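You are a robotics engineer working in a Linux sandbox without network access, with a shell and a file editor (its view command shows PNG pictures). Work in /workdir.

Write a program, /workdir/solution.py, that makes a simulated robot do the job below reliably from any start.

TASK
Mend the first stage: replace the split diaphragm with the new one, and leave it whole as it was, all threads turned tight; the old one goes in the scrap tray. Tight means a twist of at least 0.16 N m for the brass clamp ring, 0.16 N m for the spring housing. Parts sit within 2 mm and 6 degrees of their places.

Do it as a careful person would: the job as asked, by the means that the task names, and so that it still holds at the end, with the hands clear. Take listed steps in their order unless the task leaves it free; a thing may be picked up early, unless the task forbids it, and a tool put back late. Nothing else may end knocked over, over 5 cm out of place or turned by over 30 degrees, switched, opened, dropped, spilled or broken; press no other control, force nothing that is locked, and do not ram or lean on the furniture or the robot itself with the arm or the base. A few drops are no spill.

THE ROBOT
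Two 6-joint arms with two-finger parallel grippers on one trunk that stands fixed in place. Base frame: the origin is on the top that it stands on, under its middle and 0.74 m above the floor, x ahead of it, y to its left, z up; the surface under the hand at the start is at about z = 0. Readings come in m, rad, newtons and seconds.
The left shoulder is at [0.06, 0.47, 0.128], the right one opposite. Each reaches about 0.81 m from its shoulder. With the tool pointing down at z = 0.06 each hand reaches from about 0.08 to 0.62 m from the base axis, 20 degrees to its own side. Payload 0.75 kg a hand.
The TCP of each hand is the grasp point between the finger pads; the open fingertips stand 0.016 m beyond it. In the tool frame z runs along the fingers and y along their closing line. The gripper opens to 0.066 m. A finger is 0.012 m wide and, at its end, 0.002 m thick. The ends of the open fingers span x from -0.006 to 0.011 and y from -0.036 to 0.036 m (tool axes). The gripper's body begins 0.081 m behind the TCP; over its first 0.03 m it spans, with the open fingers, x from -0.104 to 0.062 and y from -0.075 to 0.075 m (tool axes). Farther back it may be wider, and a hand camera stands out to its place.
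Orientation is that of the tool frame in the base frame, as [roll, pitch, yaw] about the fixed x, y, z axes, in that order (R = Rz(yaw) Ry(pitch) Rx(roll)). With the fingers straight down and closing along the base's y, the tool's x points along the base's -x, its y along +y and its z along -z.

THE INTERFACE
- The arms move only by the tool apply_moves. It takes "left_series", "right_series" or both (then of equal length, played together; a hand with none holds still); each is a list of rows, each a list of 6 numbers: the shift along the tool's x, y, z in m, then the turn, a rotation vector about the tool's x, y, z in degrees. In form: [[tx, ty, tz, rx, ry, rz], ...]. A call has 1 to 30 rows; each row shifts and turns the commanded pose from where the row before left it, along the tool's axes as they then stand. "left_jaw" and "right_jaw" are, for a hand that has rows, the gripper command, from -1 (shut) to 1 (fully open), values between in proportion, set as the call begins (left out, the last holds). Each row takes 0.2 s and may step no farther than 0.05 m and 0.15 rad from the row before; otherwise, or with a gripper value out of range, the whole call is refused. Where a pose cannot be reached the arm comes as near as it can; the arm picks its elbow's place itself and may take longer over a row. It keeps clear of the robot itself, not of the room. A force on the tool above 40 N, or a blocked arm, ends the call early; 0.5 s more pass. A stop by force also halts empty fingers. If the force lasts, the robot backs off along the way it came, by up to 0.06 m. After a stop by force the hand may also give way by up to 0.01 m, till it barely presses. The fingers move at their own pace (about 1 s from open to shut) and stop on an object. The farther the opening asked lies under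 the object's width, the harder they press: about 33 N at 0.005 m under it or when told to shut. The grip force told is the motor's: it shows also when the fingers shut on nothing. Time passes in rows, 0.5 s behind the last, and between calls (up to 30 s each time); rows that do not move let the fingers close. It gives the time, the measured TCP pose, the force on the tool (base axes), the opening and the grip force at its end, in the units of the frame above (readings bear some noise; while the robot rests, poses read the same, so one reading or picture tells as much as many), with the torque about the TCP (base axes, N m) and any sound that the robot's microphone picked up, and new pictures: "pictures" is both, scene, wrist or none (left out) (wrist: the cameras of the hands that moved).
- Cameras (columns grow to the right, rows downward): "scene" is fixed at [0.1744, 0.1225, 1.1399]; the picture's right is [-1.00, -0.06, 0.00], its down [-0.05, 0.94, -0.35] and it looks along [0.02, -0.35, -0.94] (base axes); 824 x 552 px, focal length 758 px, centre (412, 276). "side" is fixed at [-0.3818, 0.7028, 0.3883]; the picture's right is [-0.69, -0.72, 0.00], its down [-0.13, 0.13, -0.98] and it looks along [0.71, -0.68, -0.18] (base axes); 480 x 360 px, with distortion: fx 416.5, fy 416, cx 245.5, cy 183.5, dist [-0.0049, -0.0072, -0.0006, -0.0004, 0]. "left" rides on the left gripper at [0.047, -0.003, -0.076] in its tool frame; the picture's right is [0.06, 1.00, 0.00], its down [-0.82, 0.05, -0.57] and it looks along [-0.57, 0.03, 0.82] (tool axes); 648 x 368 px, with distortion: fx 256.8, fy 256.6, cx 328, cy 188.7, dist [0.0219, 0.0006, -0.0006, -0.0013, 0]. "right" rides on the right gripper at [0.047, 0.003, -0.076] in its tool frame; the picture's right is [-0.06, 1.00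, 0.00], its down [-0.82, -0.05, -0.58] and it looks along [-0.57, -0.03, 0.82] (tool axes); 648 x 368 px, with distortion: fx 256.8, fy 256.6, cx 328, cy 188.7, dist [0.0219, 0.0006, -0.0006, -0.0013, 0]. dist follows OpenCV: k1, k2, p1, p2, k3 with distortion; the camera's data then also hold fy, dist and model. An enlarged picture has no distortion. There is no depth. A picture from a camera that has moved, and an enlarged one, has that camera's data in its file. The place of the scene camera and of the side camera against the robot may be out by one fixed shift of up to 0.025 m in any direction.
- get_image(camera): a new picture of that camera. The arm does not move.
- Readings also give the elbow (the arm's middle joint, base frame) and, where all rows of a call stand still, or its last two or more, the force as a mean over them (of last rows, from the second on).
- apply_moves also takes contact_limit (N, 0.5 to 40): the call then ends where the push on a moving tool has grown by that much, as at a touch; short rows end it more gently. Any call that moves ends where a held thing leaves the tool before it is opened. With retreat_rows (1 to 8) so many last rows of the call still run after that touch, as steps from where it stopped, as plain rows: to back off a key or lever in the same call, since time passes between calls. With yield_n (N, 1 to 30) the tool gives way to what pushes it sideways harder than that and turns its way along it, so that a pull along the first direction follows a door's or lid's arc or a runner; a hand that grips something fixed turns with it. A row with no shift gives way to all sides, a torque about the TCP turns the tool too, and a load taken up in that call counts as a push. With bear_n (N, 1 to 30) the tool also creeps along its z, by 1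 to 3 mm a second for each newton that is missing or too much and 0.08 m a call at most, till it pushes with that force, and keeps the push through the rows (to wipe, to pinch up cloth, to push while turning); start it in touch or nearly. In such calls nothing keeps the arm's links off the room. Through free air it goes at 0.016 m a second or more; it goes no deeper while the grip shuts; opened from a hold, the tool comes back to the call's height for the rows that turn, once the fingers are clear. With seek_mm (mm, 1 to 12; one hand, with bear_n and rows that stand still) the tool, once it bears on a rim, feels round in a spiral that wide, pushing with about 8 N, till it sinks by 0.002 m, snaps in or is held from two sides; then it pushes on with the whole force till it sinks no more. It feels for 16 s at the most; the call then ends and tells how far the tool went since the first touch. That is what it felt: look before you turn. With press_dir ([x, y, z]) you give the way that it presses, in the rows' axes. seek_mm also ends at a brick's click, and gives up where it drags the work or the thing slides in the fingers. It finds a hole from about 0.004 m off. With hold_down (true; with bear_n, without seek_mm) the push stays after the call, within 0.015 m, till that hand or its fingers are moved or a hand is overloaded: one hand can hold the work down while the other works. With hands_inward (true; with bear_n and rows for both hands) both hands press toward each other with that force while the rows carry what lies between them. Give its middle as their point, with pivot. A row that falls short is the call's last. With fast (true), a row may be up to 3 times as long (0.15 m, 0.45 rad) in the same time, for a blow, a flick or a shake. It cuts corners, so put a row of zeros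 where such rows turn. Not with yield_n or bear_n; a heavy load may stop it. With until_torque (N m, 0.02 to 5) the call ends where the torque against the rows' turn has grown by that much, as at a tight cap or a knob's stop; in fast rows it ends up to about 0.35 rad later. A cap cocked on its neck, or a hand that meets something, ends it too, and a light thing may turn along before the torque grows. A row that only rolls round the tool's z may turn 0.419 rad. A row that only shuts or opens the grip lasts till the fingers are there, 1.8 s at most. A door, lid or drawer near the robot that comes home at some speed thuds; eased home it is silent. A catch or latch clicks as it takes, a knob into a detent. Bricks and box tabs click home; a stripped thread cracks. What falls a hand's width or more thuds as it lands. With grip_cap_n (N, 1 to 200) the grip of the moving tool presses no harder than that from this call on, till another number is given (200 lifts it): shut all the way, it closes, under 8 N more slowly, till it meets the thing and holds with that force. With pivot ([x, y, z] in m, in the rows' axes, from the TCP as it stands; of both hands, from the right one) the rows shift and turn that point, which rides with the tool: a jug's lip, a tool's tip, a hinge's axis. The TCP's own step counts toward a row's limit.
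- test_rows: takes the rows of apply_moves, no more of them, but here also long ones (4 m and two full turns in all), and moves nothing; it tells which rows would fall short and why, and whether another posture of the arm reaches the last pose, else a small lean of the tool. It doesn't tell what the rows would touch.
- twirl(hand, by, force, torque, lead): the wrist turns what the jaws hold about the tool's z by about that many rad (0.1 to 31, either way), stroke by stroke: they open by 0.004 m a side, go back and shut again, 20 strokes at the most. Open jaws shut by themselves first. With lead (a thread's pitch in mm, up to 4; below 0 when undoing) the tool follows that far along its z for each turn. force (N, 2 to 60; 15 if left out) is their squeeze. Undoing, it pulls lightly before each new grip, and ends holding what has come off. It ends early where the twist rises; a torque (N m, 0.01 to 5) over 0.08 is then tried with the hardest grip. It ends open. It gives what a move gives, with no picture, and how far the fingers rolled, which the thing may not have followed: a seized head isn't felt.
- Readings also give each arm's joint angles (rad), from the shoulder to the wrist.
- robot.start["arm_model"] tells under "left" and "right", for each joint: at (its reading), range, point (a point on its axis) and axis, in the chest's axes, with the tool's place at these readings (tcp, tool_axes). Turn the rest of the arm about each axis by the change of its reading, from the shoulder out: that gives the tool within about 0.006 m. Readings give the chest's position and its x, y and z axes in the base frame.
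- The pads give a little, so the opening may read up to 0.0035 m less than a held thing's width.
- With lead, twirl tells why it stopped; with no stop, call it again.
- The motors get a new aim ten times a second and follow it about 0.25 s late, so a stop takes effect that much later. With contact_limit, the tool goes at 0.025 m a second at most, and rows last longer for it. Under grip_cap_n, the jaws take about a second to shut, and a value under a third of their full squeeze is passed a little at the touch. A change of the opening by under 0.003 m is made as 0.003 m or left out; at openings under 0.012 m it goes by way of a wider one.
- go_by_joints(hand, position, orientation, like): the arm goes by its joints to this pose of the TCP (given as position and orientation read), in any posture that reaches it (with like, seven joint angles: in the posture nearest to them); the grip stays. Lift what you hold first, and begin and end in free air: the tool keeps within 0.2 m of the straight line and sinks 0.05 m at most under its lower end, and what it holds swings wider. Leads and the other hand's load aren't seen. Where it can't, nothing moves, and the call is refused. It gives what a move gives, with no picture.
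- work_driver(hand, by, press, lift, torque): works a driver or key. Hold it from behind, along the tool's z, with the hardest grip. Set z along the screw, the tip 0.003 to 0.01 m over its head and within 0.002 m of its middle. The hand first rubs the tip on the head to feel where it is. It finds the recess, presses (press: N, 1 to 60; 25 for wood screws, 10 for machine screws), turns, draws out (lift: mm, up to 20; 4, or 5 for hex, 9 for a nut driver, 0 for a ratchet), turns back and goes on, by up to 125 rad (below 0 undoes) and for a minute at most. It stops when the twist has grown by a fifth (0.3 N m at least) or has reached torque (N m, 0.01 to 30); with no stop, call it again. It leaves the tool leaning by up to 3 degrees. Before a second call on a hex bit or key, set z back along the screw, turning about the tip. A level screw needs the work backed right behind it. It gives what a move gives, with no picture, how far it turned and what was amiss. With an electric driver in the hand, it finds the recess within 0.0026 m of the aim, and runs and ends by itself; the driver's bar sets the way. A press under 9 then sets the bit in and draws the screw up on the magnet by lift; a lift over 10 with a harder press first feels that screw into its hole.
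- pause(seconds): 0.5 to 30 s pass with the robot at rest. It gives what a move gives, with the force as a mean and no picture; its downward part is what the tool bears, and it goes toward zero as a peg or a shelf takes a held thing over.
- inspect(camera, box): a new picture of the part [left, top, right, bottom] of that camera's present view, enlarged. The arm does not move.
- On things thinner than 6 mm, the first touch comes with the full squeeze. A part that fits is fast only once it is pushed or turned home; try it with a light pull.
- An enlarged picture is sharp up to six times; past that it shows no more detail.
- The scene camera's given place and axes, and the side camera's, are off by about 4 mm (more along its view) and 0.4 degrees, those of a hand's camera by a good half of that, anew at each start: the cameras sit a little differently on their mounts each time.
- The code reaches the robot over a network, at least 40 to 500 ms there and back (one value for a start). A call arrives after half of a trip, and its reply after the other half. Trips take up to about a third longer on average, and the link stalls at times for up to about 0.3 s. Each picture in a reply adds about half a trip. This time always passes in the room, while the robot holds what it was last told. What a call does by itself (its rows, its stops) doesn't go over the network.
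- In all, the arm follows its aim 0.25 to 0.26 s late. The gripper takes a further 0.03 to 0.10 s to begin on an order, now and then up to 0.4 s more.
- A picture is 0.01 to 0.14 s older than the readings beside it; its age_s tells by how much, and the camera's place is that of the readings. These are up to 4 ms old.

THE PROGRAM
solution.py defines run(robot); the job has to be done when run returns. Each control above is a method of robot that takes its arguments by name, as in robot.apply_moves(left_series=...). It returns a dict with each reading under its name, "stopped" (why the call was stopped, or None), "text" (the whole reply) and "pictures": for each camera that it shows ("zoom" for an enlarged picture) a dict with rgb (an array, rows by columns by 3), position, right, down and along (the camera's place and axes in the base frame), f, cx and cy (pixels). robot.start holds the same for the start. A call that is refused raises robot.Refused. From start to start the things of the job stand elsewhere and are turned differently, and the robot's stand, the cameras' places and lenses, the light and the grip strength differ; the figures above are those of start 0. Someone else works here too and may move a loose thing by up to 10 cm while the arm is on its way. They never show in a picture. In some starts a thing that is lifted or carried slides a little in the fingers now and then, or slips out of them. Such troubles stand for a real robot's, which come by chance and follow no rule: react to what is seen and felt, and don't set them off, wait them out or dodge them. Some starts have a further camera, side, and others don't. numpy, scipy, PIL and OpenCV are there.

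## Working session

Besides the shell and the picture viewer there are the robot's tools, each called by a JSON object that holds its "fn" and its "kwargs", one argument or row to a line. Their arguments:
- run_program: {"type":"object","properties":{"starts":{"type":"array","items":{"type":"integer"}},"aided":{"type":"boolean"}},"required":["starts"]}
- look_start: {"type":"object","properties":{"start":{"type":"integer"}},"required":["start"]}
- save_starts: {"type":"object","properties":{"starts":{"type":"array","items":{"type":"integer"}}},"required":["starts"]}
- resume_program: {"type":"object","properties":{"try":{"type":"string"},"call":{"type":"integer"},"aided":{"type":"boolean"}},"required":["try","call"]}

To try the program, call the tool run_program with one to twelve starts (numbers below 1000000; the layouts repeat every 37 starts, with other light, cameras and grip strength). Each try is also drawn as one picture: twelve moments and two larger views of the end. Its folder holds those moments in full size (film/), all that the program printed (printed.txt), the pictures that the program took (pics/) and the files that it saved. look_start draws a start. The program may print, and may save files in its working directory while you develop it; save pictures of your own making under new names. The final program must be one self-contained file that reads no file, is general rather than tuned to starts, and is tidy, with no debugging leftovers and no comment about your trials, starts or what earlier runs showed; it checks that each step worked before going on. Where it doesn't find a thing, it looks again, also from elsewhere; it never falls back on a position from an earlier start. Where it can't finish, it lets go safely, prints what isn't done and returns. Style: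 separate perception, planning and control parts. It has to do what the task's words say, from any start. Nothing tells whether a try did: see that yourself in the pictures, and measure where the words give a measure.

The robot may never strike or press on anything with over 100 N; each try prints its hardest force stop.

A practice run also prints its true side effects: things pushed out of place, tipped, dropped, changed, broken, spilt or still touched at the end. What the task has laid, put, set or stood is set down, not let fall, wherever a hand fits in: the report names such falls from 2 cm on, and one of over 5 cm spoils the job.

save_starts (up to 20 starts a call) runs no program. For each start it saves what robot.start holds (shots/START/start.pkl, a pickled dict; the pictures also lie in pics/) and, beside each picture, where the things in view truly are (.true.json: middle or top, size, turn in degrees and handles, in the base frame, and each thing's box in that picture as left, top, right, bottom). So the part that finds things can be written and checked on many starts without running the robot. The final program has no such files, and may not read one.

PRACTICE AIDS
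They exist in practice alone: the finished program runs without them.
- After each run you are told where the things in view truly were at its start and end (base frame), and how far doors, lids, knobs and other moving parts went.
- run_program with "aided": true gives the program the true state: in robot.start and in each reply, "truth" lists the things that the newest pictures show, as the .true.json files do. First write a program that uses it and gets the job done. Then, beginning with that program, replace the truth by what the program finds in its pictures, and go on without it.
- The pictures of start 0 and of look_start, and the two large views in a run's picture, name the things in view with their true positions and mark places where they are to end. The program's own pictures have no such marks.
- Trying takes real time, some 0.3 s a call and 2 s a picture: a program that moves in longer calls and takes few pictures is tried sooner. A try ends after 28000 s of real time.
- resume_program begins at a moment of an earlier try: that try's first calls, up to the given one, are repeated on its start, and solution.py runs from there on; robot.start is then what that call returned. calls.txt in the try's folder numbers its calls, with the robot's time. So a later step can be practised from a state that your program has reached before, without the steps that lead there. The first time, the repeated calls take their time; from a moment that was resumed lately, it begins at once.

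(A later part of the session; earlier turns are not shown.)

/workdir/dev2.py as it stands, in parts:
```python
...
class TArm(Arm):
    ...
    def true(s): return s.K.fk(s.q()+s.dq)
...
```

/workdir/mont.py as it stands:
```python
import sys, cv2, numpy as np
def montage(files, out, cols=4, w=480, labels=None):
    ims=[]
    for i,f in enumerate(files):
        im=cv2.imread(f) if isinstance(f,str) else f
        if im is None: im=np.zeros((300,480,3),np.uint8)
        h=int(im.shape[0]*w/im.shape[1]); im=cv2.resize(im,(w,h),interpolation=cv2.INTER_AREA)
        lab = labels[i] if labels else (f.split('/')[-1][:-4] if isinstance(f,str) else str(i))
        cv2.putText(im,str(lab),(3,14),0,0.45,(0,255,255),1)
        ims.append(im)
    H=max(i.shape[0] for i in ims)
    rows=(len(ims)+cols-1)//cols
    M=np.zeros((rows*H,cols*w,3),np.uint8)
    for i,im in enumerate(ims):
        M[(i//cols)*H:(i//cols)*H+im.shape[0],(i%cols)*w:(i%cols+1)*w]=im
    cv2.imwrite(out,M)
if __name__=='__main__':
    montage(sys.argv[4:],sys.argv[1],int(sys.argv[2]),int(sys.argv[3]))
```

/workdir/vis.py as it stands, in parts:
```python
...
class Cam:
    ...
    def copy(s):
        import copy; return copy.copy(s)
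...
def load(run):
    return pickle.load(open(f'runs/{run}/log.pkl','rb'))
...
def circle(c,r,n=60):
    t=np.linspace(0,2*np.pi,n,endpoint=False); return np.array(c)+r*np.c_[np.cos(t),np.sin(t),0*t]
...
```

View /workdir/pics/m.png

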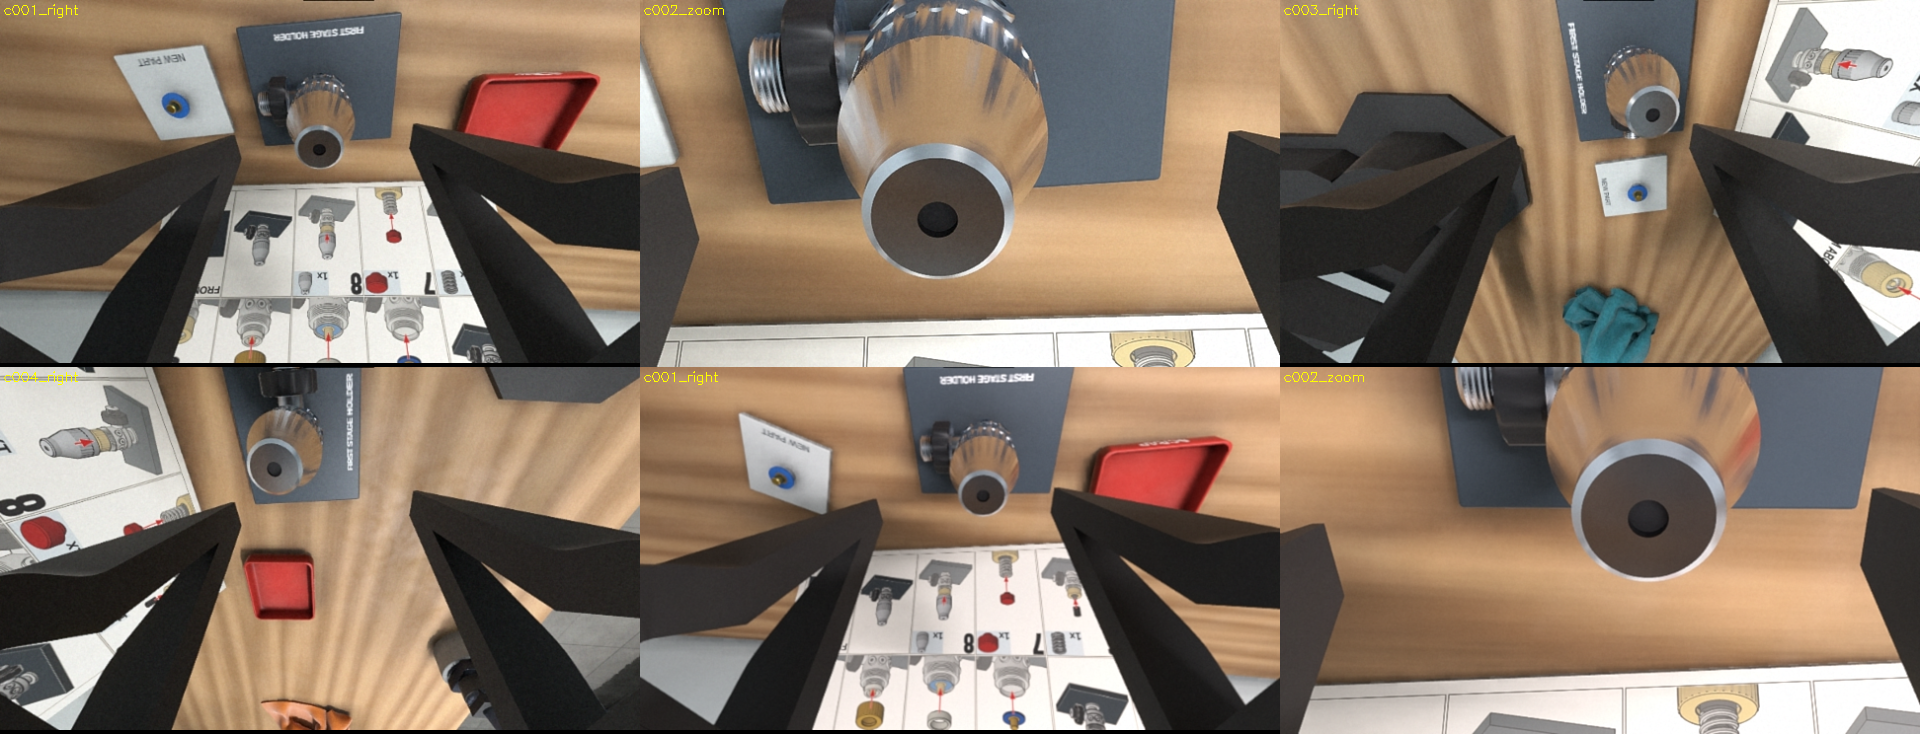

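View /workdir/pics/m2.png

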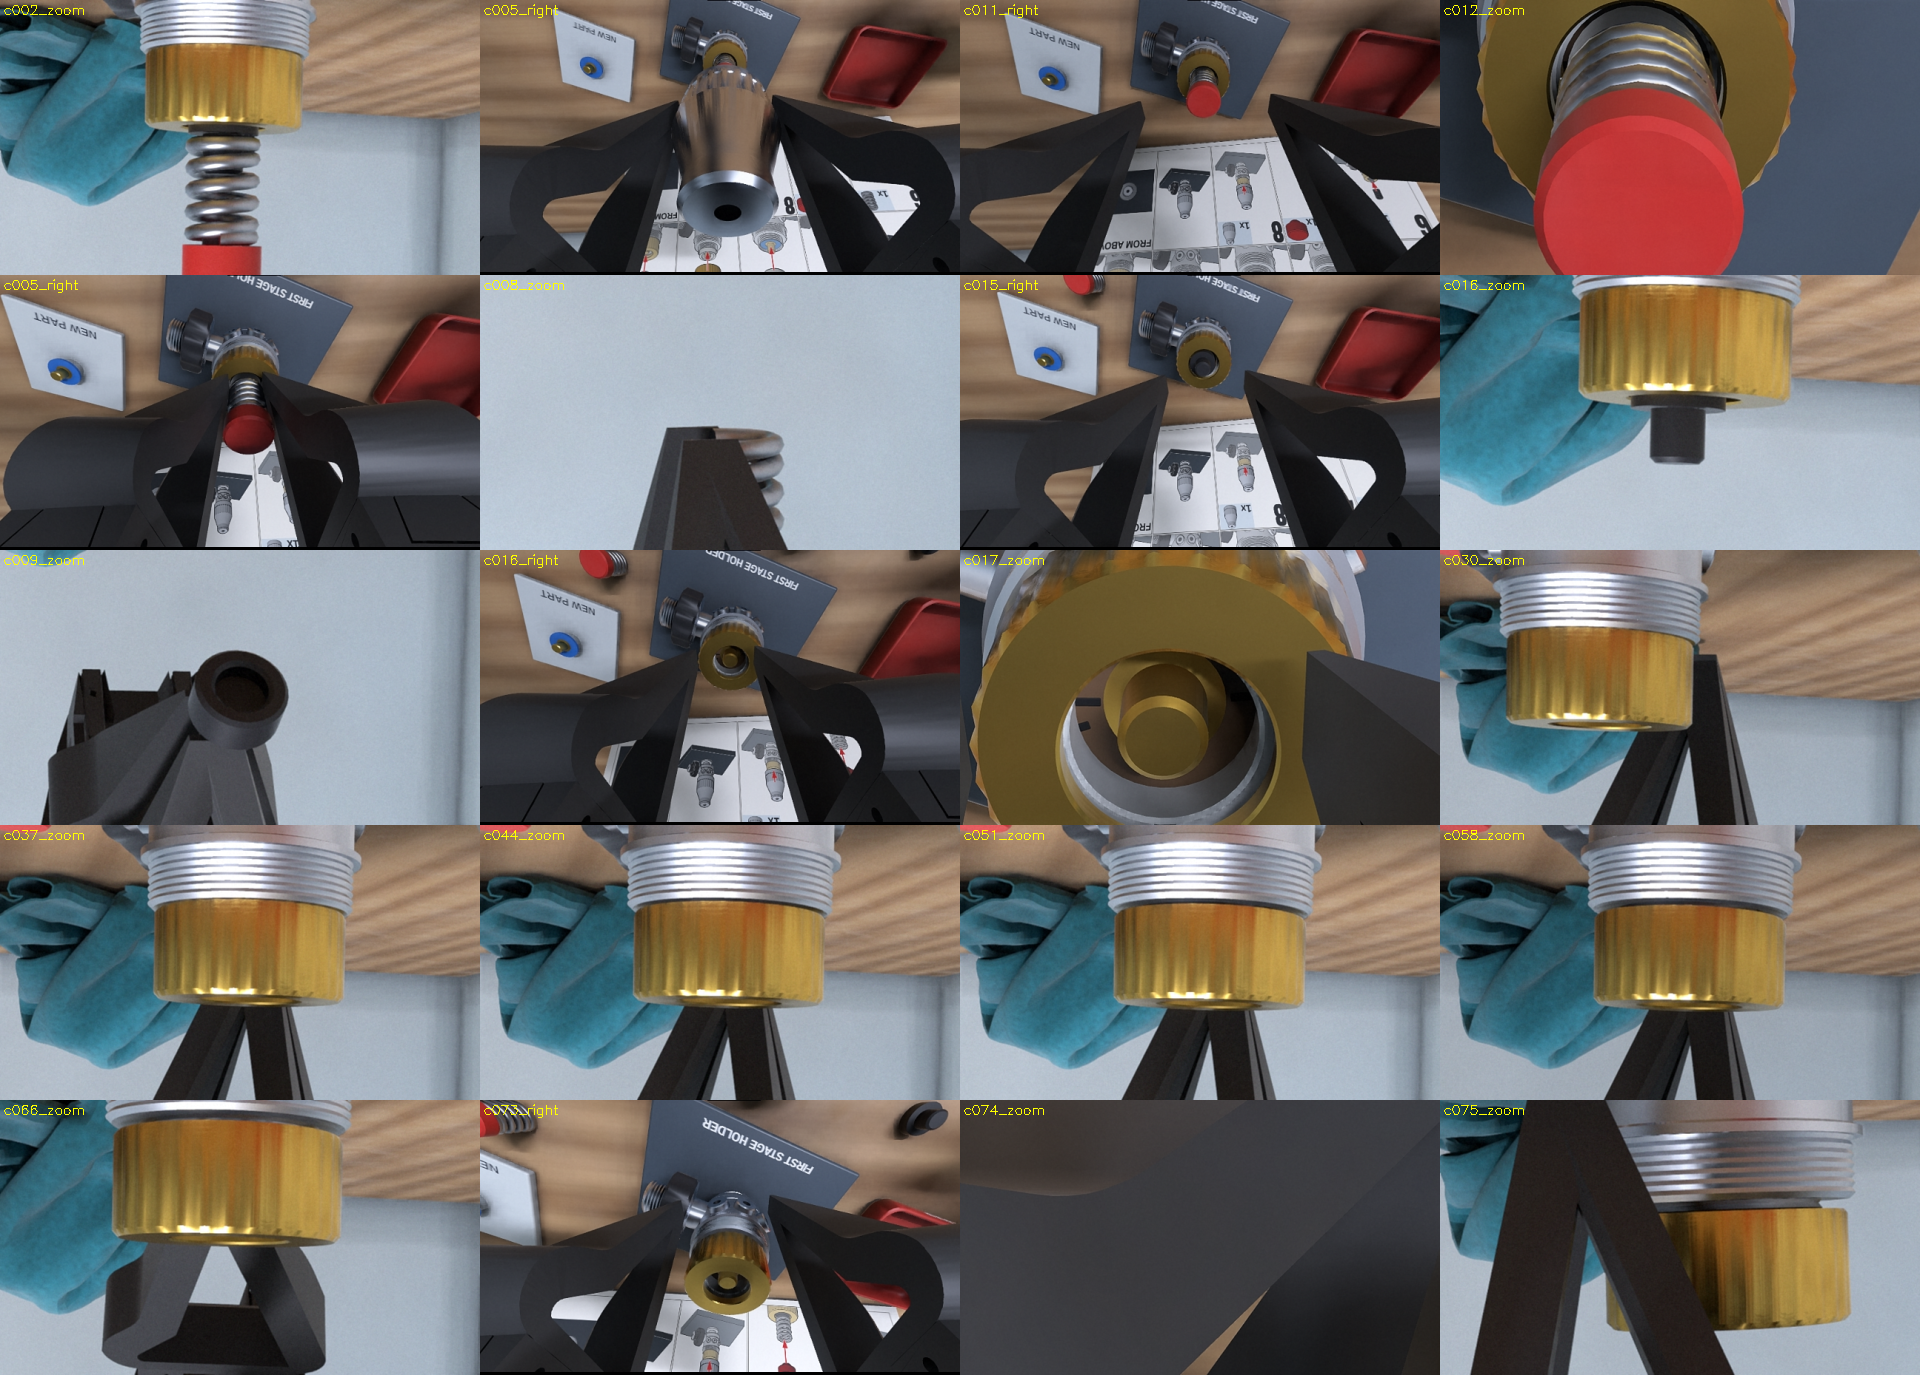

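```bash
cd /workdir; cat > /tmp/s.py <<'E'
import json,glob,numpy as np,pickle
for s in range(20):
    T={}
    for f in glob.glob(f'shots/{s}/pics/*.true.json'):
        d=json.load(open(f)); d=d if isinstance(d,list) else d.get('things',d)
        for t in d: T[t['name']]=t
    if s==0: 
        for k,t in T.items(): print(k,{a:b for a,b in t.items() if a not in('box','name')})
    g=lambda n:(np.array(T[n].get('centre',T[n].get('middle')))[:2]*1000).round().astype(int).tolist()+[round(T[n].get('yaw',0))] if n in T else None
    print(s,*[g(n) for n in('first stage body','new part board','scrap tray','first stage leaflet')])
L=pickle.load(open('runs/011_start3/log.pkl','rb'))
for i in (1,2): print({k:v for k,v in L[i][2].items() if k not in('text','truth','arm_model') and 'left' not in k})
print(L[0][2].keys())
E
python3 /tmp/s.py; python3 mont.py pics/m.png 5 384 $(for i in $(seq 0 19); do echo shots/$i/pics/000_right.png; done)
```

```text
first stage body {'centre': [0.273, -0.318, 0.045], 'size': [0.144, 0.116, 0.09], 'yaw': -115.0, 'tilt': 0, 'foot_top_z': [0.0, 0.09]}
new diaphragm {'centre': [0.281, -0.492, 0.023], 'size': [0.026, 0.026, 0.013], 'yaw': -112.0, 'tilt': 0, 'foot_top_z': [0.017, 0.03]}
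spring housing {'centre': [0.273, -0.318, 0.108], 'size': [0.048, 0.048, 0.071], 'yaw': -115.0, 'tilt': 0, 'foot_top_z': [0.072, 0.144]}
reducer scrap {'top': [0.303, -0.118, 0.004], 'size': [0.104, 0.084], 'yaw': -102.0}
orange towel {'centre': [0.248, 0.31, 0.019], 'corners': [[0.162, 0.346, 0.003], [0.32, 0.213, 0.004], [0.371, 0.225, 0.003], [0.223, 0.404, 0.021]], 'top_z': 0.055, 'own_corners': [[0.218, 0.262, 0.003], [0.162, 0.346, 0.003], [0.197, 0.359, 0.04], [0.371, 0.225, 0.003]], 'lies_open': 0.36}
first stage leaflet {'centre': [0.485, -0.27, 0.133], 'size': [0.42, 0.193, 0.265], 'yaw': -87.0, 'tilt': 0, 'foot_top_z': [0.0, 0.265]}
new part board {'centre': [0.278, -0.49, 0.009], 'size': [0.09, 0.09, 0.017], 'yaw': -112.0, 'tilt': 0, 'foot_top_z': [0.0, 0.017]}
0 [273, -318, -115] [278, -490, -112] None [485, -270, -87]
1 [291, -348, -81] [310, -532, -89] [319, -114, -79] [508, -288, -93]
2 [275, -310, -82] [296, -528, -57] [311, -133, -91] [505, -304, -98]
3 [285, -335, -83] [304, -487, -81] [309, -126, -87] [506, -318, -85]
4 [268, -306, -88] [313, -533, -112] [315, -132, -84] [512, -342, -83]
5 [283, -334, -102] [268, -534, -109] None [493, -335, -91]
6 [278, -300, -110] [305, -492, -101] [303, -123, -87] [502, -268, -95]
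7 [273, -298, -99] [292, -516, -59] [310, -140, -90] [483, -297, -95]
8 [273, -301, -79] [275, -483, -119] [308, -132, -97] [495, -293, -85]
9 [283, -315, -127] [308, -487, -98] [332, -103, -80] [503, -316, -91]
10 [279, -309, -96] [281, -505, -102] None [472, -287, -91]
11 [265, -334, -99] [291, -504, -87] None [479, -359, -88]
12 [271, -309, -69] [300, -532, -108] [306, -128, -91] [480, -306, -89]
13 [269, -350, -92] [264, -508, -81] [307, -100, -86] [479, -380, -93]
14 [284, -302, -73] [257, -535, -73] [320, -143, -86] [503, -332, -90]
15 [289, -328, -80] [245, -498, -67] [350, -103, -92] [499, -407, -83]
16 [280, -314, -106] [277, -511, -100] [301, -146, -84] [493, -325, -97]
17 [264, -313, -109] [261, -517, -115] [308, -137, -93] [484, -398, -87]
18 [283, -325, -92] [285, -507, -66] [313, -112, -77] [501, -308, -85]
19 [280, -325, -81] [280, -515, -93] [311, -146, -85] [485, -339, -89]
{'stopped': None, 'time_s': 1.6, 'right_position': [0.2575, -0.3352, 0.2075], 'right_orientation': [-3.129, -0.012, -3.141], 'right_contact_force': [7.3, 4.0, 3.0], 'right_torque': [-0.1, 0.11, 0.03], 'right_gripper_width': 0.0661, 'right_grasp_force': 0.1, 'right_joint angles': [0.602, -0.382, 0.0, 2.025, -0.002, 1.517, 0.602], 'right_elbow': [0.0132, -0.5019, 0.4289], "right joints allow a turn about the tool's z of": [2.443, -3.665], 'chest position': [-0.0, 0.0001, 0.1279], 'chest axes': [[1.0, 0.0, 0.0], [0.0, 1.0, 0.0], [0.0, 0.0, 1.0]], 'pictures': {'right': {'position': array([ 0.2113, -0.3316,  0.2839]), 'right': array([ 0.0598,  0.9981, -0.011 ]), 'down': array([ 0.8235, -0.0431,  0.5657]), 'along': array([ 0.5642, -0.0429, -0.8245]), 'f': 256.8, 'cx': 328.0, 'cy': 188.7, 'fy': 256.6, 'dist': array([ 0.0219,  0.0006, -0.0006, -0.0013,  0.    ]), 'model': 'radial', 'age_s': 0.053}}}
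{'stopped': None, '3.10 times; it has an f, cx and cy of its own': '', 'pictures': {'zoom': {'position': array([ 0.2108, -0.3316,  0.2831]), 'right': array([ 0.059 ,  0.9982, -0.0109]), 'down': array([ 0.8236, -0.0425,  0.5656]), 'along': array([ 0.564 , -0.0424, -0.8247]), 'f': 795.2, 'cx': 317.3, 'cy': 328.7, 'age_s': 0.053}}}
dict_keys(['stopped', 'text', 'time_s', 'left_position', 'left_orientation', 'left_contact_force', 'left_torque', 'left_gripper_width', 'left_grasp_force', 'left_joint angles', 'left_elbow', 'right_position', 'right_orientation', 'right_contact_force', 'right_torque', 'right_gripper_width', 'right_grasp_force', 'right_joint angles', 'right_elbow', 'chest position', 'chest axes', 'truth', 'arm_model', 'pictures'])
```

View /workdir/pics/m.png

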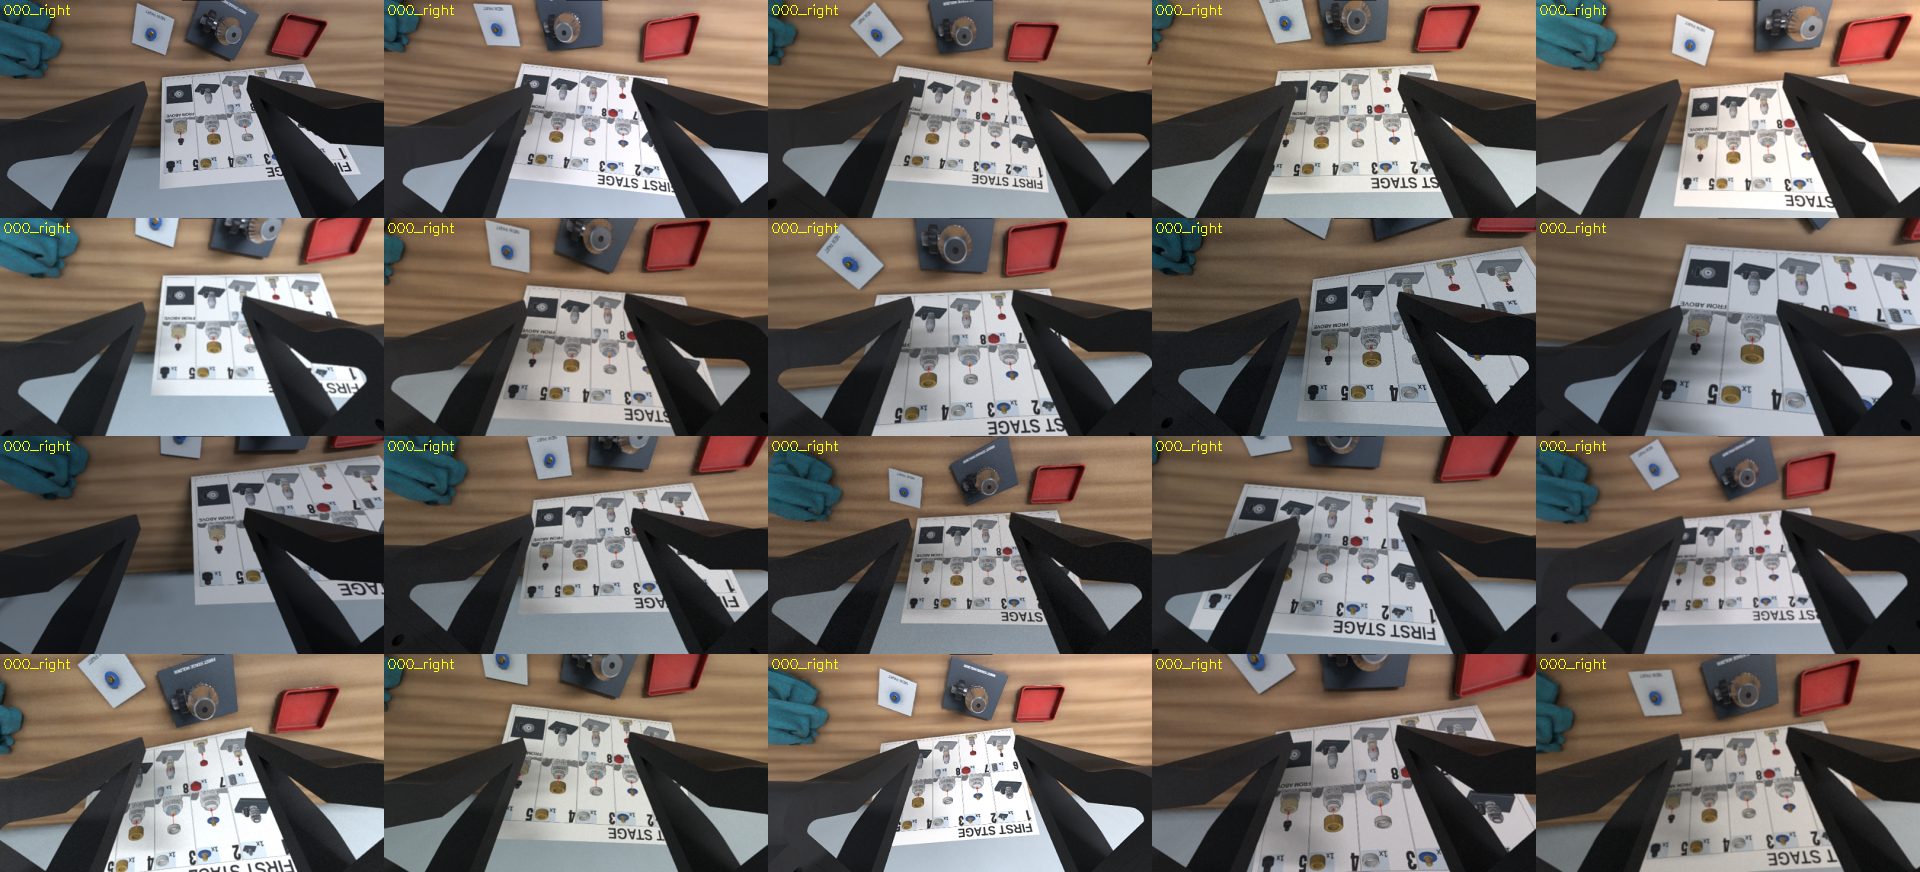

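```bash
mkdir -p /workdir/src && cd /workdir && cat > src/a_geo.py <<'E'
"""Replace the split diaphragm of a regulator's first stage, using the right arm.

The file has four parts: geometry, perception, planning and control.  The job at
the end strings them together.  Lengths are in metres and angles in radians.
"""
import itertools
from dataclasses import dataclass

import cv2
import numpy as np
from scipy.ndimage import gaussian_filter1d, map_coordinates
from scipy.optimize import least_squares
from scipy.spatial.transform import Rotation

MM = 1e-3
UP = np.array([0.0, 0.0, 1.0])


class Trouble(Exception):
    """A step could not be done."""


# =============================================================================
# Geometry
# =============================================================================

def turn(vector):
    """Rotation matrix of a rotation vector."""
    return cv2.Rodrigues(np.asarray(vector, float))[0]


def turn_vector(matrix):
    return Rotation.from_matrix(matrix).as_rotvec()


def about_z(angle):
    return turn([0.0, 0.0, angle])


def pointing_down(yaw=0.0, lean=0.0):
    """Tool axes with the fingers down; at yaw 0 the camera is on the robot's side."""
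    return about_z(yaw) @ turn([0.0, lean, 0.0]) @ np.diag([-1.0, 1.0, -1.0])


def at_height(xy, z):
    return np.array([xy[0], xy[1], z], float)


def norm(vector):
    return float(np.linalg.norm(vector))


class Chain:
    """Kinematics of the six moving joints of the right arm, in the base frame."""

    MOVING = [0, 1, 3, 4, 5, 6]

    def __init__(self, start):
        model = start["arm_model"]["right"]
        chest = np.array(start["chest position"], float)
        self.home = np.array(model["at"], float)[self.MOVING]
        self.points = np.array(model["point"], float)[self.MOVING] + chest
        axes = np.array(model["axis"], float)[self.MOVING]
        self.axes = axes / np.linalg.norm(axes, axis=1, keepdims=True)
        self.tcp = np.array(model["tcp"], float) + chest
        self.tool = Rotation.from_matrix(np.array(model["tool_axes"], float).T).as_matrix()

    def _walk(self, joints):
        rot, shift, frames = np.eye(3), np.zeros(3), []
        for point, axis, angle in zip(self.points, self.axes, joints - self.home):
            frames.append((rot @ point + shift, rot @ axis))
            step = turn(axis * angle)
            shift = shift + rot @ (point - step @ point)
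            rot = rot @ step
        return rot @ self.tcp + shift, rot @ self.tool, frames

    def forward(self, joints):
        return self._walk(joints)[:2]

    def jacobian(self, joints, point=(0.0, 0.0, 0.0)):
        """Motion of a point that rides with the tool, and the tool's turn, per joint."""
        tcp, axes, frames = self._walk(joints)
        origins, directions = (np.array(column) for column in zip(*frames))
        return np.vstack([np.cross(directions, tcp + axes @ point - origins).T, directions.T])

    def inverse(self, position, axes, seed):
        joints = np.array(seed, float)
        for _ in range(40):
            tcp, now = self.forward(joints)
            error = np.r_[position - tcp, turn_vector(axes @ now.T)]
            if norm(error) < 1e-7:
                return joints
            step = np.linalg.lstsq(self.jacobian(joints), error, rcond=1e-6)[0]
            joints += step * min(1.0, 0.4 / np.abs(step).max())
        raise Trouble("a pose is out of the arm's reach")

E
cat > src/b_see.py <<'E'

# =============================================================================
# Perception
# =============================================================================

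PLATE_HALF = np.array([72.0, 58.0]) * MM
PLATE_TOP = 17.5 * MM
HOUSING_TOP = 143.6 * MM
HOUSING_TOP_RADIUS = 13.0 * MM
FINGERTIP = 16.0 * MM

RED = (1.0, 0.0, 0.0)
BRIGHT = (0.33, 0.34, 0.33)
WARM = (1.0, 0.0, -1.0)


def picture_pose(picture):
    axes = np.array([picture["right"], picture["down"], picture["along"]], float).T
    return np.array(picture["position"], float), Rotation.from_matrix(axes).as_matrix()


def sample(image, pixels):
    return map_coordinates(image, [pixels[..., 1], pixels[..., 0]], order=1, mode="nearest")


class Rig:
    """The arm and its camera as they truly are: joint offsets and the camera's seat."""

    SPREAD = np.r_[1e-5, 0.005, 0.005, 0.08, 0.08, 0.08, [3 * MM] * 3, [0.005] * 3]

    def __init__(self, chain, reading):
        self.chain = chain
        tcp, axes = read_pose(reading)
        place, view = picture_pose(reading["pictures"]["right"])
        self.seat = axes.T @ (place - tcp), axes.T @ view
        self.errors = np.zeros(12)

    @property
    def offsets(self):
        return self.errors[:6]

    def joints_of(self, picture, seed):
        """The joint readings at which a picture was taken."""
        place, view = picture_pose(picture)
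        axes = view @ self.seat[1].T
        return self.chain.inverse(place - axes @ self.seat[0], axes, seed)

    def tool(self, joints):
        return self.chain.forward(joints + self.offsets)

    def camera_in_tool(self):
        return self.seat[0] + self.errors[6:9], turn(self.errors[9:]) @ self.seat[1]

    def camera(self, joints):
        tcp, axes = self.tool(joints)
        place, view = self.camera_in_tool()
        return tcp + axes @ place, axes @ view


def read_pose(reading):
    return (np.array(reading["right_position"], float),
            Rotation.from_euler("xyz", reading["right_orientation"]).as_matrix())


class View:
    """A picture of the hand camera, placed by the rig."""

    def __init__(self, picture, rig, seed):
        self.rgb = np.asarray(picture["rgb"], np.float32)
        self.focal = np.array([picture["f"], picture.get("fy", picture["f"])], float)
        self.centre = np.array([picture["cx"], picture["cy"]], float) - 0.5
        self.distortion = picture.get("dist")
        self.rig = rig
        self.joints = rig.joints_of(picture, seed)
        self.place()

    def place(self):
        self.position, self.axes = self.rig.camera(self.joints)

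    def from_tool(self, points):
        tcp, axes = self.rig.tool(self.joints)
        return tcp + np.asarray(points) @ axes.T

    def project(self, points):
        local = (np.asarray(points) - self.position) @ self.axes
        depth = np.maximum(local[..., 2], 1e-3)
        x, y = local[..., 0] / depth, local[..., 1] / depth
        if self.distortion is not None:
            k1, k2, p1, p2, k3 = self.distortion
            r = np.minimum(x * x + y * y, 4.0)
            gain = 1 + r * (k1 + r * (k2 + r * k3))
            x, y = (x * gain + 2 * p1 * x * y + p2 * (r + 2 * x * x),
                    y * gain + 2 * p2 * x * y + p1 * (r + 2 * y * y))
        return np.stack([x, y], -1) * self.focal + self.centre

    def shows(self, pixels, margin=3):
        rows, columns = self.rgb.shape[:2]
        return ((pixels[..., 0] > margin) & (pixels[..., 0] < columns - 1 - margin)
                & (pixels[..., 1] > margin) & (pixels[..., 1] < rows - 1 - margin))

    def channel(self, mix):
        return self.rgb @ np.array(mix, np.float32)

    def warmth(self):
        """About 0.35 on wood, 0 on white and grey, and -0.2 on the holder's plate."""
        return self.channel(WARM) / (self.rgb[..., 0] + self.rgb[..., 2] + 20.0)

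    def normals(self, points, along, outward):
        """Pixels of an outline's points and its outward normals in the picture."""
        pixels = self.project(points)
        tangent = self.project(points + 1e-5 * along) - pixels
        normal = np.stack([tangent[:, 1], -tangent[:, 0]], -1)
        normal /= np.linalg.norm(normal, axis=1, keepdims=True) + 1e-12
        side = np.sum((self.project(points + 1e-5 * outward) - pixels) * normal, axis=1)
        return pixels, normal * np.where(side < 0, -1.0, 1.0)[:, None]

    def trace(self, image, pixels, normals, span):
        """Where the image rises most steeply along each normal, within span (an angle)."""
        reach = max(span * self.focal[0], 2.5)
        steps = np.arange(-reach - 2, reach + 2, 0.2)
        profile = sample(image, pixels[:, None] + steps[None, :, None] * normals[:, None])
        slope = gaussian_filter1d(profile, 5, axis=1, order=1)[:, 10:-10] * 5
        best = slope.argmax(axis=1)
        edges = pixels + steps[10:-10][best][:, None] * normals
        inside = (best > 0) & (best < slope.shape[1] - 1) & self.shows(edges)
        return edges, np.where(inside, slope.max(axis=1), 0.0)

    def from_above(self, image, low, high, z, cell):
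        """The image spread on a level plane, and which of its cells are in view."""
        x, y = np.meshgrid(np.arange(low[0], high[0], cell), np.arange(low[1], high[1], cell), indexing="ij")
        points = np.stack([x, y, np.full_like(x, z)], -1)
        pixels = self.project(points)
        return sample(image, pixels), self.shows(pixels), points


class Edges:
    """Edge points found in a view, with the model points that they belong to."""

    def __init__(self, view, model, edges, normals, good):
        self.view, self.model = view, model[good]
        self.edges, self.normals, self.good = edges[good], normals[good], good

    def misfit(self, points):
        """Distances of the placed model points from their edges, in mrad."""
        gap = np.sum((self.view.project(points) - self.edges) * self.normals, axis=1)
        return 1e3 * gap / self.view.focal[0]


def on_holder(holder, points):
    """Points of the holder's own frame in the base frame; holder is (x, y, yaw)."""
    return points @ about_z(holder[2]).T + [holder[0], holder[1], 0.0]


def ring_points(radius, z, count=72, arc=np.pi, middle=0.0):
    """Points of a level circle about the z axis, and their outward directions."""
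    angles = middle + arc * np.linspace(-1, 1, count, endpoint=False)
    outward = np.stack([np.cos(angles), np.sin(angles), np.zeros(count)], -1)
    return radius * outward + z * UP, outward


def spot_plate(view, low, high):
    """Rough (x, y, yaw) of the holder: the best match of a bluish rectangle on wood."""
    cell = 3 * MM
    warmth, seen, points = view.from_above(view.warmth(), low, high, PLATE_TOP, cell)
    plate = np.where(seen, np.clip((0.12 - warmth) / 0.2, -1.0, 1.0), 0.0).astype(np.float32)
    plate[sample(view.channel(BRIGHT), view.project(points)) > 150] = -1.0
    u, v = np.meshgrid(*[np.arange(-38, 39) * cell] * 2, indexing="ij")
    best = (0.0, None)
    for yaw in np.arange(0, np.pi, 0.06):
        c, s = np.cos(yaw), np.sin(yaw)
        out = np.maximum(abs(c * u + s * v) - PLATE_HALF[0], abs(c * v - s * u) - PLATE_HALF[1])
        inner, outer = (out < 0) & (out > -25 * MM), (out > 0) & (out < 18 * MM)
        stencil = (inner / inner.sum() - outer / outer.sum()).astype(np.float32)
        score = cv2.filter2D(plate, -1, stencil, borderType=cv2.BORDER_CONSTANT)
        peak = np.unravel_index(score.argmax(), score.shape)
        if score[peak] > best[0]:
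            best = (score[peak], np.r_[points[peak][:2], yaw])
    return best[1] if best[0] > 0.8 else None


def plate_edges(view, holder, span):
    """The plate's upper edges, where they stand against the wood."""
    spread = np.linspace(-0.9, 0.9, 30)[:, None]
    sides = np.array([[1.0, 0, 0], [-1.0, 0, 0], [0, 1.0, 0], [0, -1.0, 0]])
    half = np.r_[PLATE_HALF, 0.0]
    model = np.vstack([(side + spread * np.cross(UP, side)) * half + PLATE_TOP * UP for side in sides])
    points = on_holder(holder, model)
    outward = np.repeat(sides, len(spread), axis=0) @ about_z(holder[2]).T
    pixels, normals = view.normals(points, np.cross(UP, outward), outward)
    edges, strength = view.trace(view.channel(WARM), pixels, normals, span)
    beside = normals * max(2.5, 0.008 * view.focal[0])
    warmth = view.warmth()
    good = ((strength > 3) & (sample(warmth, edges - beside) < 0.0) & (sample(warmth, edges + beside) > 0.12)
            & (np.sum((view.position - points) * outward, axis=1) < span * 0.2))
    return Edges(view, model, edges, normals, good)


def housing_edges(view, holder, span):
    """The circle between the housing's dark top and its bright bevel."""
    model, outward = ring_points(HOUSING_TOP_RADIUS, HOUSING_TOP, 48)
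    outward = outward @ about_z(holder[2]).T
    pixels, normals = view.normals(on_holder(holder, model), np.cross(UP, outward), outward)
    edges, strength = view.trace(view.channel((0.0, 0.3, 0.7)), pixels, normals, span)
    return Edges(view, model, edges, normals, strength > 6)


def finger_edges(view, span):
    """The outlines of the two open fingertips against a lighter ground."""
    model, along, outward = [], [], []
    for side in (-1.0, 1.0):
        for start, end, out in FINGER_OUTLINE:
            start, end, out = (np.array(v) * [1.0, side, 1.0] * MM for v in (start, end, out))
            for share in np.linspace(0.15, 0.85, 12):
                model.append(start + share * (end - start))
                along.append((end - start) / norm(end - start))
                outward.append(out / MM)
    model = np.array(model)
    axes = view.rig.tool(view.joints)[1]
    pixels, normals = view.normals(view.from_tool(model), np.array(along) @ axes.T, np.array(outward) @ axes.T)
    edges, strength = view.trace(view.channel(RED), pixels, normals, span)
    return Edges(view, model, edges, normals, strength > 6)


def calibrate(rig, holder, views, finger_view=None, spans=(0.02, 0.01)):
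    """Fit the rig's errors and the holder's place to views of the closed first stage.

    Returns the holder's place and the share of the expected edge points that fit.
    """
    everything = views + ([finger_view] if finger_view else [])
    for span in spans:
        for view in everything:
            view.place()
        fixed = [plate_edges(view, holder, span) for view in views]
        if span < 0.035:
            fixed += [housing_edges(view, holder, span) for view in views]
        fingers = [finger_edges(finger_view, span)] if finger_view else []

        def misfits(values):
            rig.errors = values[:12]
            for view in everything:
                view.place()
            parts = [found.misfit(on_holder(values[12:], found.model)) for found in fixed]
            parts += [found.misfit(found.view.from_tool(found.model)) for found in fingers]
            return np.concatenate(parts + [rig.errors / Rig.SPREAD])

        fit = least_squares(misfits, np.r_[rig.errors, holder], loss="soft_l1", f_scale=max(0.6, 60 * span),
                            x_scale=np.r_[Rig.SPREAD, 0.02, 0.02, 0.1], max_nfev=25)
        gaps, holder = misfits(fit.x)[:-12], fit.x[12:]
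    return holder, np.sum(np.abs(gaps) < 2.5) / (110.0 * len(views) + 72 * len(fingers))

FINGER_OUTLINE=[]
E
cat > off.py <<'E'
# offline helpers on top of src
import pickle,sys,glob,time
exec(''.join(open(f).read() for f in sorted(glob.glob('/workdir/src/[a-e]_*.py'))))
np.set_printoptions(precision=3, suppress=True, linewidth=170)
from mont import montage
def load(run): return pickle.load(open(f'/workdir/runs/{run}/log.pkl','rb'))
def pic(run,L,i):
    P=L[i][2]['pictures']; name=list(P)[0]; d=dict(P[name]); d['rgb']=cv2.imread(f'/workdir/runs/{run}/c{i:03d}_{name}.png')[:,:,::-1]; return d
def seedq(L,i):
    while 'right_joint angles' not in L[i][2]: i-=1
    return np.array(L[i][2]['right_joint angles'])[Chain.MOVING]
def getview(run,L,i,rig): return View(pic(run,L,i),rig,seedq(L,i))
def draw(im,uv,col=(0,255,0),s=1,r=12):
    for u in np.asarray(uv).reshape(-1,2):
        if np.all(np.abs(u)<5000): cv2.circle(im,(int((u[0]+.5)*s*16-8),int((u[1]+.5)*s*16-8)),r,col,-1,cv2.LINE_AA,4)
def bgr(v,s=1):
    im=np.clip(v.rgb[:,:,::-1],0,255).astype(np.uint8).copy()
    return cv2.resize(im,None,fx=s,fy=s,interpolation=cv2.INTER_CUBIC) if s!=1 else im
def hit(v,uv,z):
    n=(np.asarray(uv,float)-v.centre)/v.focal
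    if v.distortion is not None: n=cv2.undistortPoints(n.reshape(-1,1,2),np.eye(3),np.array(v.distortion,float)).reshape(n.shape)
    d=np.concatenate([n,np.ones(n.shape[:-1]+(1,))],-1)@v.axes.T
    return v.position+d*((z-v.position[2])/d[...,2:3])
def truth(r): return {t['name']:t for t in r.get('truth',[])}
E
cat > t1.py <<'E'
from off import *
ims=[]
for run in ['011_start3','011_start4','011_start5','011_start7']:
    L=load(run); ch=Chain(L[0][2]); rig=Rig(ch,L[0][2]); t=time.time()
    V=[getview(run,L,i,rig) for i in (1,3,4)]
    h=spot_plate(V[0],(0.08,-0.62),(0.48,-0.02)); print(run,h)
    h,s=calibrate(rig,h,V[:1],spans=(0.08,0.05,0.03,0.015)); print(h,s,np.degrees(rig.errors[:6]))
    h,s=calibrate(rig,h,V[:2],spans=(0.08,0.04,0.02)); print(h,s,np.degrees(rig.errors[:6]))
    h,s=calibrate(rig,h,V,spans=(0.04,0.02,0.01)); print(h,s,np.degrees(rig.errors[:6]),rig.errors[6:9]*1e3,np.degrees(rig.errors[9:]),time.time()-t)
    for v in V:
        im=bgr(v)
        for e in (plate_edges(v,h,.01),housing_edges(v,h,.01)):
            draw(im,e.edges,(0,0,255)); m=e.misfit(on_holder(h,e.model)); print('   ',len(m),m.mean().round(2),m.std().round(2),end='')
        ims.append(im)
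    print()
montage(ims,'pics/m.png',3,648)
E
python3 t1.py
```

```text
011_start3 [ 0.275 -0.338  1.62 ]
[ 0.289 -0.341  1.592] 1.1181818181818182 [ 0.     0.034  0.043 -1.315 -1.469  0.026]
[ 0.274 -0.338  1.584] 0.8590909090909091 [0.    0.071 0.101 0.564 0.025 0.238]
[ 0.288 -0.346  1.475] 0.896969696969697 [ 0.    -0.023  0.257 -1.482 -1.21   6.752] [-1.444 -0.593  1.13 ] [-0.202 -0.092  0.014] 0.8585491180419922
    75 0.94 0.67    48 0.9 2.94    66 -1.12 1.28    34 1.09 1.1    78 -0.6 0.8    35 0.08 0.86
011_start4 [ 0.248 -0.284  1.5  ]
[ 0.266 -0.317  1.548] 1.1090909090909091 [ 0.     0.047  0.058 -5.518  0.976 -0.052]
[ 0.264 -0.318  1.552] 0.8227272727272728 [ 0.     0.082  0.098 -5.043  1.506 -0.467]
[ 0.27  -0.304  2.001] 0.9181818181818182 [  0.      0.14    0.121  -5.276  -1.367 -26.006] [-2.098 -0.913  1.535] [-0.124 -0.291 -0.005] 0.7115616798400879
    75 0.39 0.45    48 1.19 0.71    62 -0.9 1.94    36 -0.19 1.96    90 -1.18 1.55    25 0.25 0.59
011_start5 [ 0.275 -0.344  1.32 ]
[ 0.297 -0.337  1.341] 0.9636363636363636 [ 0.    -0.077 -0.097 -1.046 -2.717  0.002]
[ 0.29  -0.333  1.332] 0.8181818181818182 [ 0.    -0.039 -0.079 -0.227 -2.644  0.406]
[ 0.282 -0.346  0.79 ] 0.5848484848484848 [-0.     0.052  0.064 -0.442 -2.278 31.591] [15.106 -0.189 -0.045] [-0.266 -2.525  0.016] 0.7712738513946533
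    74 1.53 2.03    18 -0.77 5.15    77 -0.86 1.55    15 0.03 4.23    55 -0.93 1.81    9 1.09 4.76
011_start7 [ 0.269 -0.314  1.44 ]
[ 0.279 -0.293  1.452] 1.1181818181818182 [-0.    -0.113 -0.135  1.338 -2.633 -0.013]
[ 0.275 -0.291  1.474] 0.8863636363636364 [ 0.    -0.201 -0.1    2.044 -2.453 -1.539]
[ 0.26  -0.305  0.446] 0.5787878787878787 [-0.     0.003 -0.074  1.749 -3.836 57.832] [11.496  0.574 -2.68 ] [-0.023 -2.227  0.007] 0.7570335865020752
    70 1.47 2.84    39 -0.5 6.11    86 -0.45 1.96    13 -0.24 4.16    75 -0.39 3.16    8 0.75 5.91
```

```bash
cd /workdir; cat > t2.py <<'E'
from off import *
import off
ims=[]
for run in ['004_start0','004_start1','004_start2']:
    L=load(run); ch=Chain(L[0][2]); rig=Rig(ch,L[0][2]); t=time.time()
    idx=[i for i in range(1,len(L)) if 'right' in L[i][2]['pictures'] or 'zoom' in L[i][2]['pictures']]
    V=[getview(run,L,i,rig) for i in idx]
    if run.endswith('0'):
        for i,v in zip(idx,V):
            p,R=rig.tool(v.joints); print(i,p,np.degrees(turn_vector(R@pointing_down().T)).round(),v.focal[0])
    h=spot_plate(V[0],(0.08,-0.62),(0.48,-0.02)); print(run,h)
    h,s=calibrate(rig,h,V[:1],spans=(0.08,0.05,0.03,0.015))
    for n in (2,4,8,16,len(V)):
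        h,s=calibrate(rig,h,V[:n],spans=(0.06,0.04,0.015,0.01)); print(n,h,round(s,2),np.degrees(rig.errors[:6]),rig.errors[6:9]*1e3,np.degrees(rig.errors[9:]))
    P=[plate_edges(v,h,.01) for v in V]; H=[housing_edges(v,h,.01) for v in V]
    def f(x):
        rig.errors=x[:12]
        for v in V: v.place()
        o=[]
        for e in P:
            m=e.model.copy(); m[:,2]+=x[15]; m[:,0]*=1+x[16]/.072; m[:,1]*=1+x[17]/.058; o.append(e.misfit(on_holder(x[12:15],m)))
        for e in H:
            m=e.model.copy(); m[:,2]+=x[18]; m[:,:2]*=1+x[19]/.013; m[:,:2]+=x[20:22]; o.append(e.misfit(on_holder(x[12:15],m)))
        return np.concatenate(o+[x[:12]/Rig.SPREAD,x[15:16]/1e-5])
    r=least_squares(f,np.r_[rig.errors,h,np.zeros(7)],loss='soft_l1',f_scale=.6,x_scale=np.r_[Rig.SPREAD,.02,.02,.1,[.001]*7])
    print('free',np.degrees(r.x[:6]),r.x[6:9]*1e3,np.degrees(r.x[9:12]),'ph,hx,hy,hz,hr,ox,oy',r.x[15:]*1e3,np.median(abs(r.fun)))
E
python3 t2.py
```

```text
1 [ 0.273 -0.319  0.274] [ 0. -0. -0.] 256.8
2 [ 0.274 -0.318  0.231] [-0.  0. -0.] 256.8
3 [ 0.273 -0.318  0.194] [ 0. -0.  0.] 256.8
4 [ 0.299 -0.319  0.189] [-1.  0. -0.] 256.8
5 [ 0.276 -0.316  0.188] [-0.  0. -0.] 256.8
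6 [ 0.246 -0.317  0.189] [-0.  0. -0.] 256.8
7 [ 0.269 -0.32   0.189] [-1.  0. -0.] 256.8
8 [ 0.27  -0.291  0.189] [-1.  0. -0.] 256.8
9 [ 0.274 -0.316  0.187] [-1.  0. -0.] 256.8
10 [ 0.275 -0.346  0.188] [-0.  0. -0.] 256.8
11 [ 0.271 -0.321  0.189] [-1.  0. -0.] 256.8
12 [ 0.275 -0.318  0.174] [-0. -0. -0.] 256.8
13 [ 0.272 -0.319  0.185] [-1.  1. -0.] 256.8
14 [ 0.272 -0.319  0.186] [-1.  1. 34.] 256.8
15 [ 0.272 -0.318  0.186] [-1.  1.  0.] 256.8
16 [ 0.272 -0.318  0.187] [ -1.   0. -34.] 256.8
17 [ 0.273 -0.318  0.187] [-1.  0. -1.] 256.8
18 [ 0.274 -0.317  0.189] [ 8.  0. -0.] 256.8
19 [ 0.272 -0.32   0.189] [-0. -0.  0.] 256.8
20 [ 0.271 -0.319  0.189] [-8.  0. -0.] 256.8
21 [ 0.274 -0.317  0.188] [-1.  0.  0.] 256.8
22 [ 0.271 -0.318  0.189] [-0.  8. -0.] 256.8
23 [ 0.274 -0.317  0.188] [-0.  1. -0.] 256.8
24 [ 0.274 -0.317  0.188] [-0. -8.  0.] 256.8
25 [ 0.271 -0.319  0.189] [-0. -0. -0.] 256.8
26 [ 0.272 -0.319  0.189] [-0.  0. 86.] 256.8
27 [ 0.272 -0.319  0.189] [ -0.  -0. -86.] 256.8
28 [ 0.272 -0.318  0.19 ] [-0. -0. -0.] 256.8
29 [ 0.272 -0.318  0.19 ] [-0. -0. -0.] 957.1
30 [ 0.273 -0.318  0.19 ] [-0. -0. -0.] 256.8
004_start0 [ 0.281 -0.332  1.14 ]
2 [ 0.271 -0.312  1.138] 1.33 [-0.    -0.102 -0.075  2.538 -0.159 -0.691] [-0.089  0.168  0.736] [-0.067  0.034 -0.004]
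4 [ 0.273 -0.31   1.145] 1.25 [ 0.     0.053 -0.082  2.484  0.218 -1.063] [-2.678  1.561  0.612] [-0.387 -0.377 -0.013]
8 [ 0.267 -0.311  1.146] 1.21 [ 0.     0.257 -0.268  2.346 -0.289 -1.11 ] [ 5.812 -0.012  0.361] [-0.222  0.103 -0.003]
16 [ 0.273 -0.313  1.146] 1.21 [ 0.     0.114 -0.129  2.426 -0.577 -1.106] [-0.581 -1.487  0.015] [0.015 0.309 0.004]
30 [ 0.273 -0.313  1.146] 1.16 [-0.     0.022 -0.1    2.472 -0.514 -1.142] [-0.733 -1.338  0.333] [0.05  0.283 0.004]
free [-0.     0.11  -0.071  2.463 -0.521 -1.144] [-0.781 -1.318  0.495] [0.056 0.27  0.004] ph,hx,hy,hz,hr,ox,oy [-0.001 -0.223 -0.122 -0.565 -0.041  0.284 -0.125] 0.4906188269530709
004_start1 [ 0.281 -0.323  1.62 ]
2 [ 0.292 -0.357  1.556] 1.16 [ 0.     0.039  0.022 -4.72   0.586  2.377] [ 1.24  -0.413 -0.341] [-0.012 -0.023  0.011]
4 [ 0.287 -0.358  1.688] 1.12 [ 0.     0.309 -0.179 -4.916 -0.328 -5.199] [ 9.773 -0.64  -0.816] [ 0.055  0.182 -0.004]
8 [ 0.293 -0.358  1.694] 1.07 [-0.     0.088  0.035 -4.773 -0.32  -5.523] [ 2.245 -0.943 -0.564] [ 0.156  0.059 -0.003]
16 [ 0.295 -0.359  1.693] 1.07 [ 0.     0.447 -0.299 -4.918 -0.056 -5.456] [ 2.018 -2.185 -0.115] [-0.084 -0.186  0.001]
30 [ 0.295 -0.359  1.693] 1.03 [-0.     0.404 -0.377 -4.919  0.131 -5.454] [ 2.177 -2.398  0.574] [-0.11  -0.259  0.002]
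free [ 0.     0.07  -0.183 -4.903 -0.018 -5.48 ] [ 1.831 -2.415  1.012] [-0.113 -0.194  0.002] ph,hx,hy,hz,hr,ox,oy [ 0.     0.019  0.077  0.481 -0.075 -0.32   0.651] 0.5243275938437967
004_start2 [ 0.269 -0.317  1.68 ]
2 [ 0.283 -0.312  2.235] 1.17 [  0.      0.234   0.342  -0.03   -2.374 -34.338] [ 0.008 -0.002 -7.5  ] [ 0.001 -0.045 -0.011]
4 [ 0.283 -0.308  1.711] 1.1 [ 0.     0.758 -0.474  0.452 -2.386 -4.339] [-0.902  0.964 -5.196] [ 0.943 -0.075 -0.016]
8 [ 0.279 -0.279  1.715] 1.05 [-0.     0.834 -0.604  0.14  -1.543 -4.497] [-0.547 31.064 -4.138] [ 0.277 -0.647 -0.026]
16 [ 0.281 -0.312  1.712] 1.06 [ 0.     0.161 -0.078 -0.241 -1.759 -4.32 ] [-1.514 -0.135 -4.319] [ 0.148 -0.186 -0.009]
30 [ 0.281 -0.312  1.716] 1.02 [-0.     0.178 -0.024 -0.156 -1.838 -4.502] [-1.642 -0.015 -4.578] [ 0.219 -0.242 -0.01 ]
free [-0.     0.06  -0.061  0.041 -1.805 -4.592] [-2.214 -0.236 -4.733] [ 0.155 -0.096 -0.008] ph,hx,hy,hz,hr,ox,oy [ 0.001  0.234  0.227  1.12  -0.105 -0.747 -0.093] 0.5807419986028386
```

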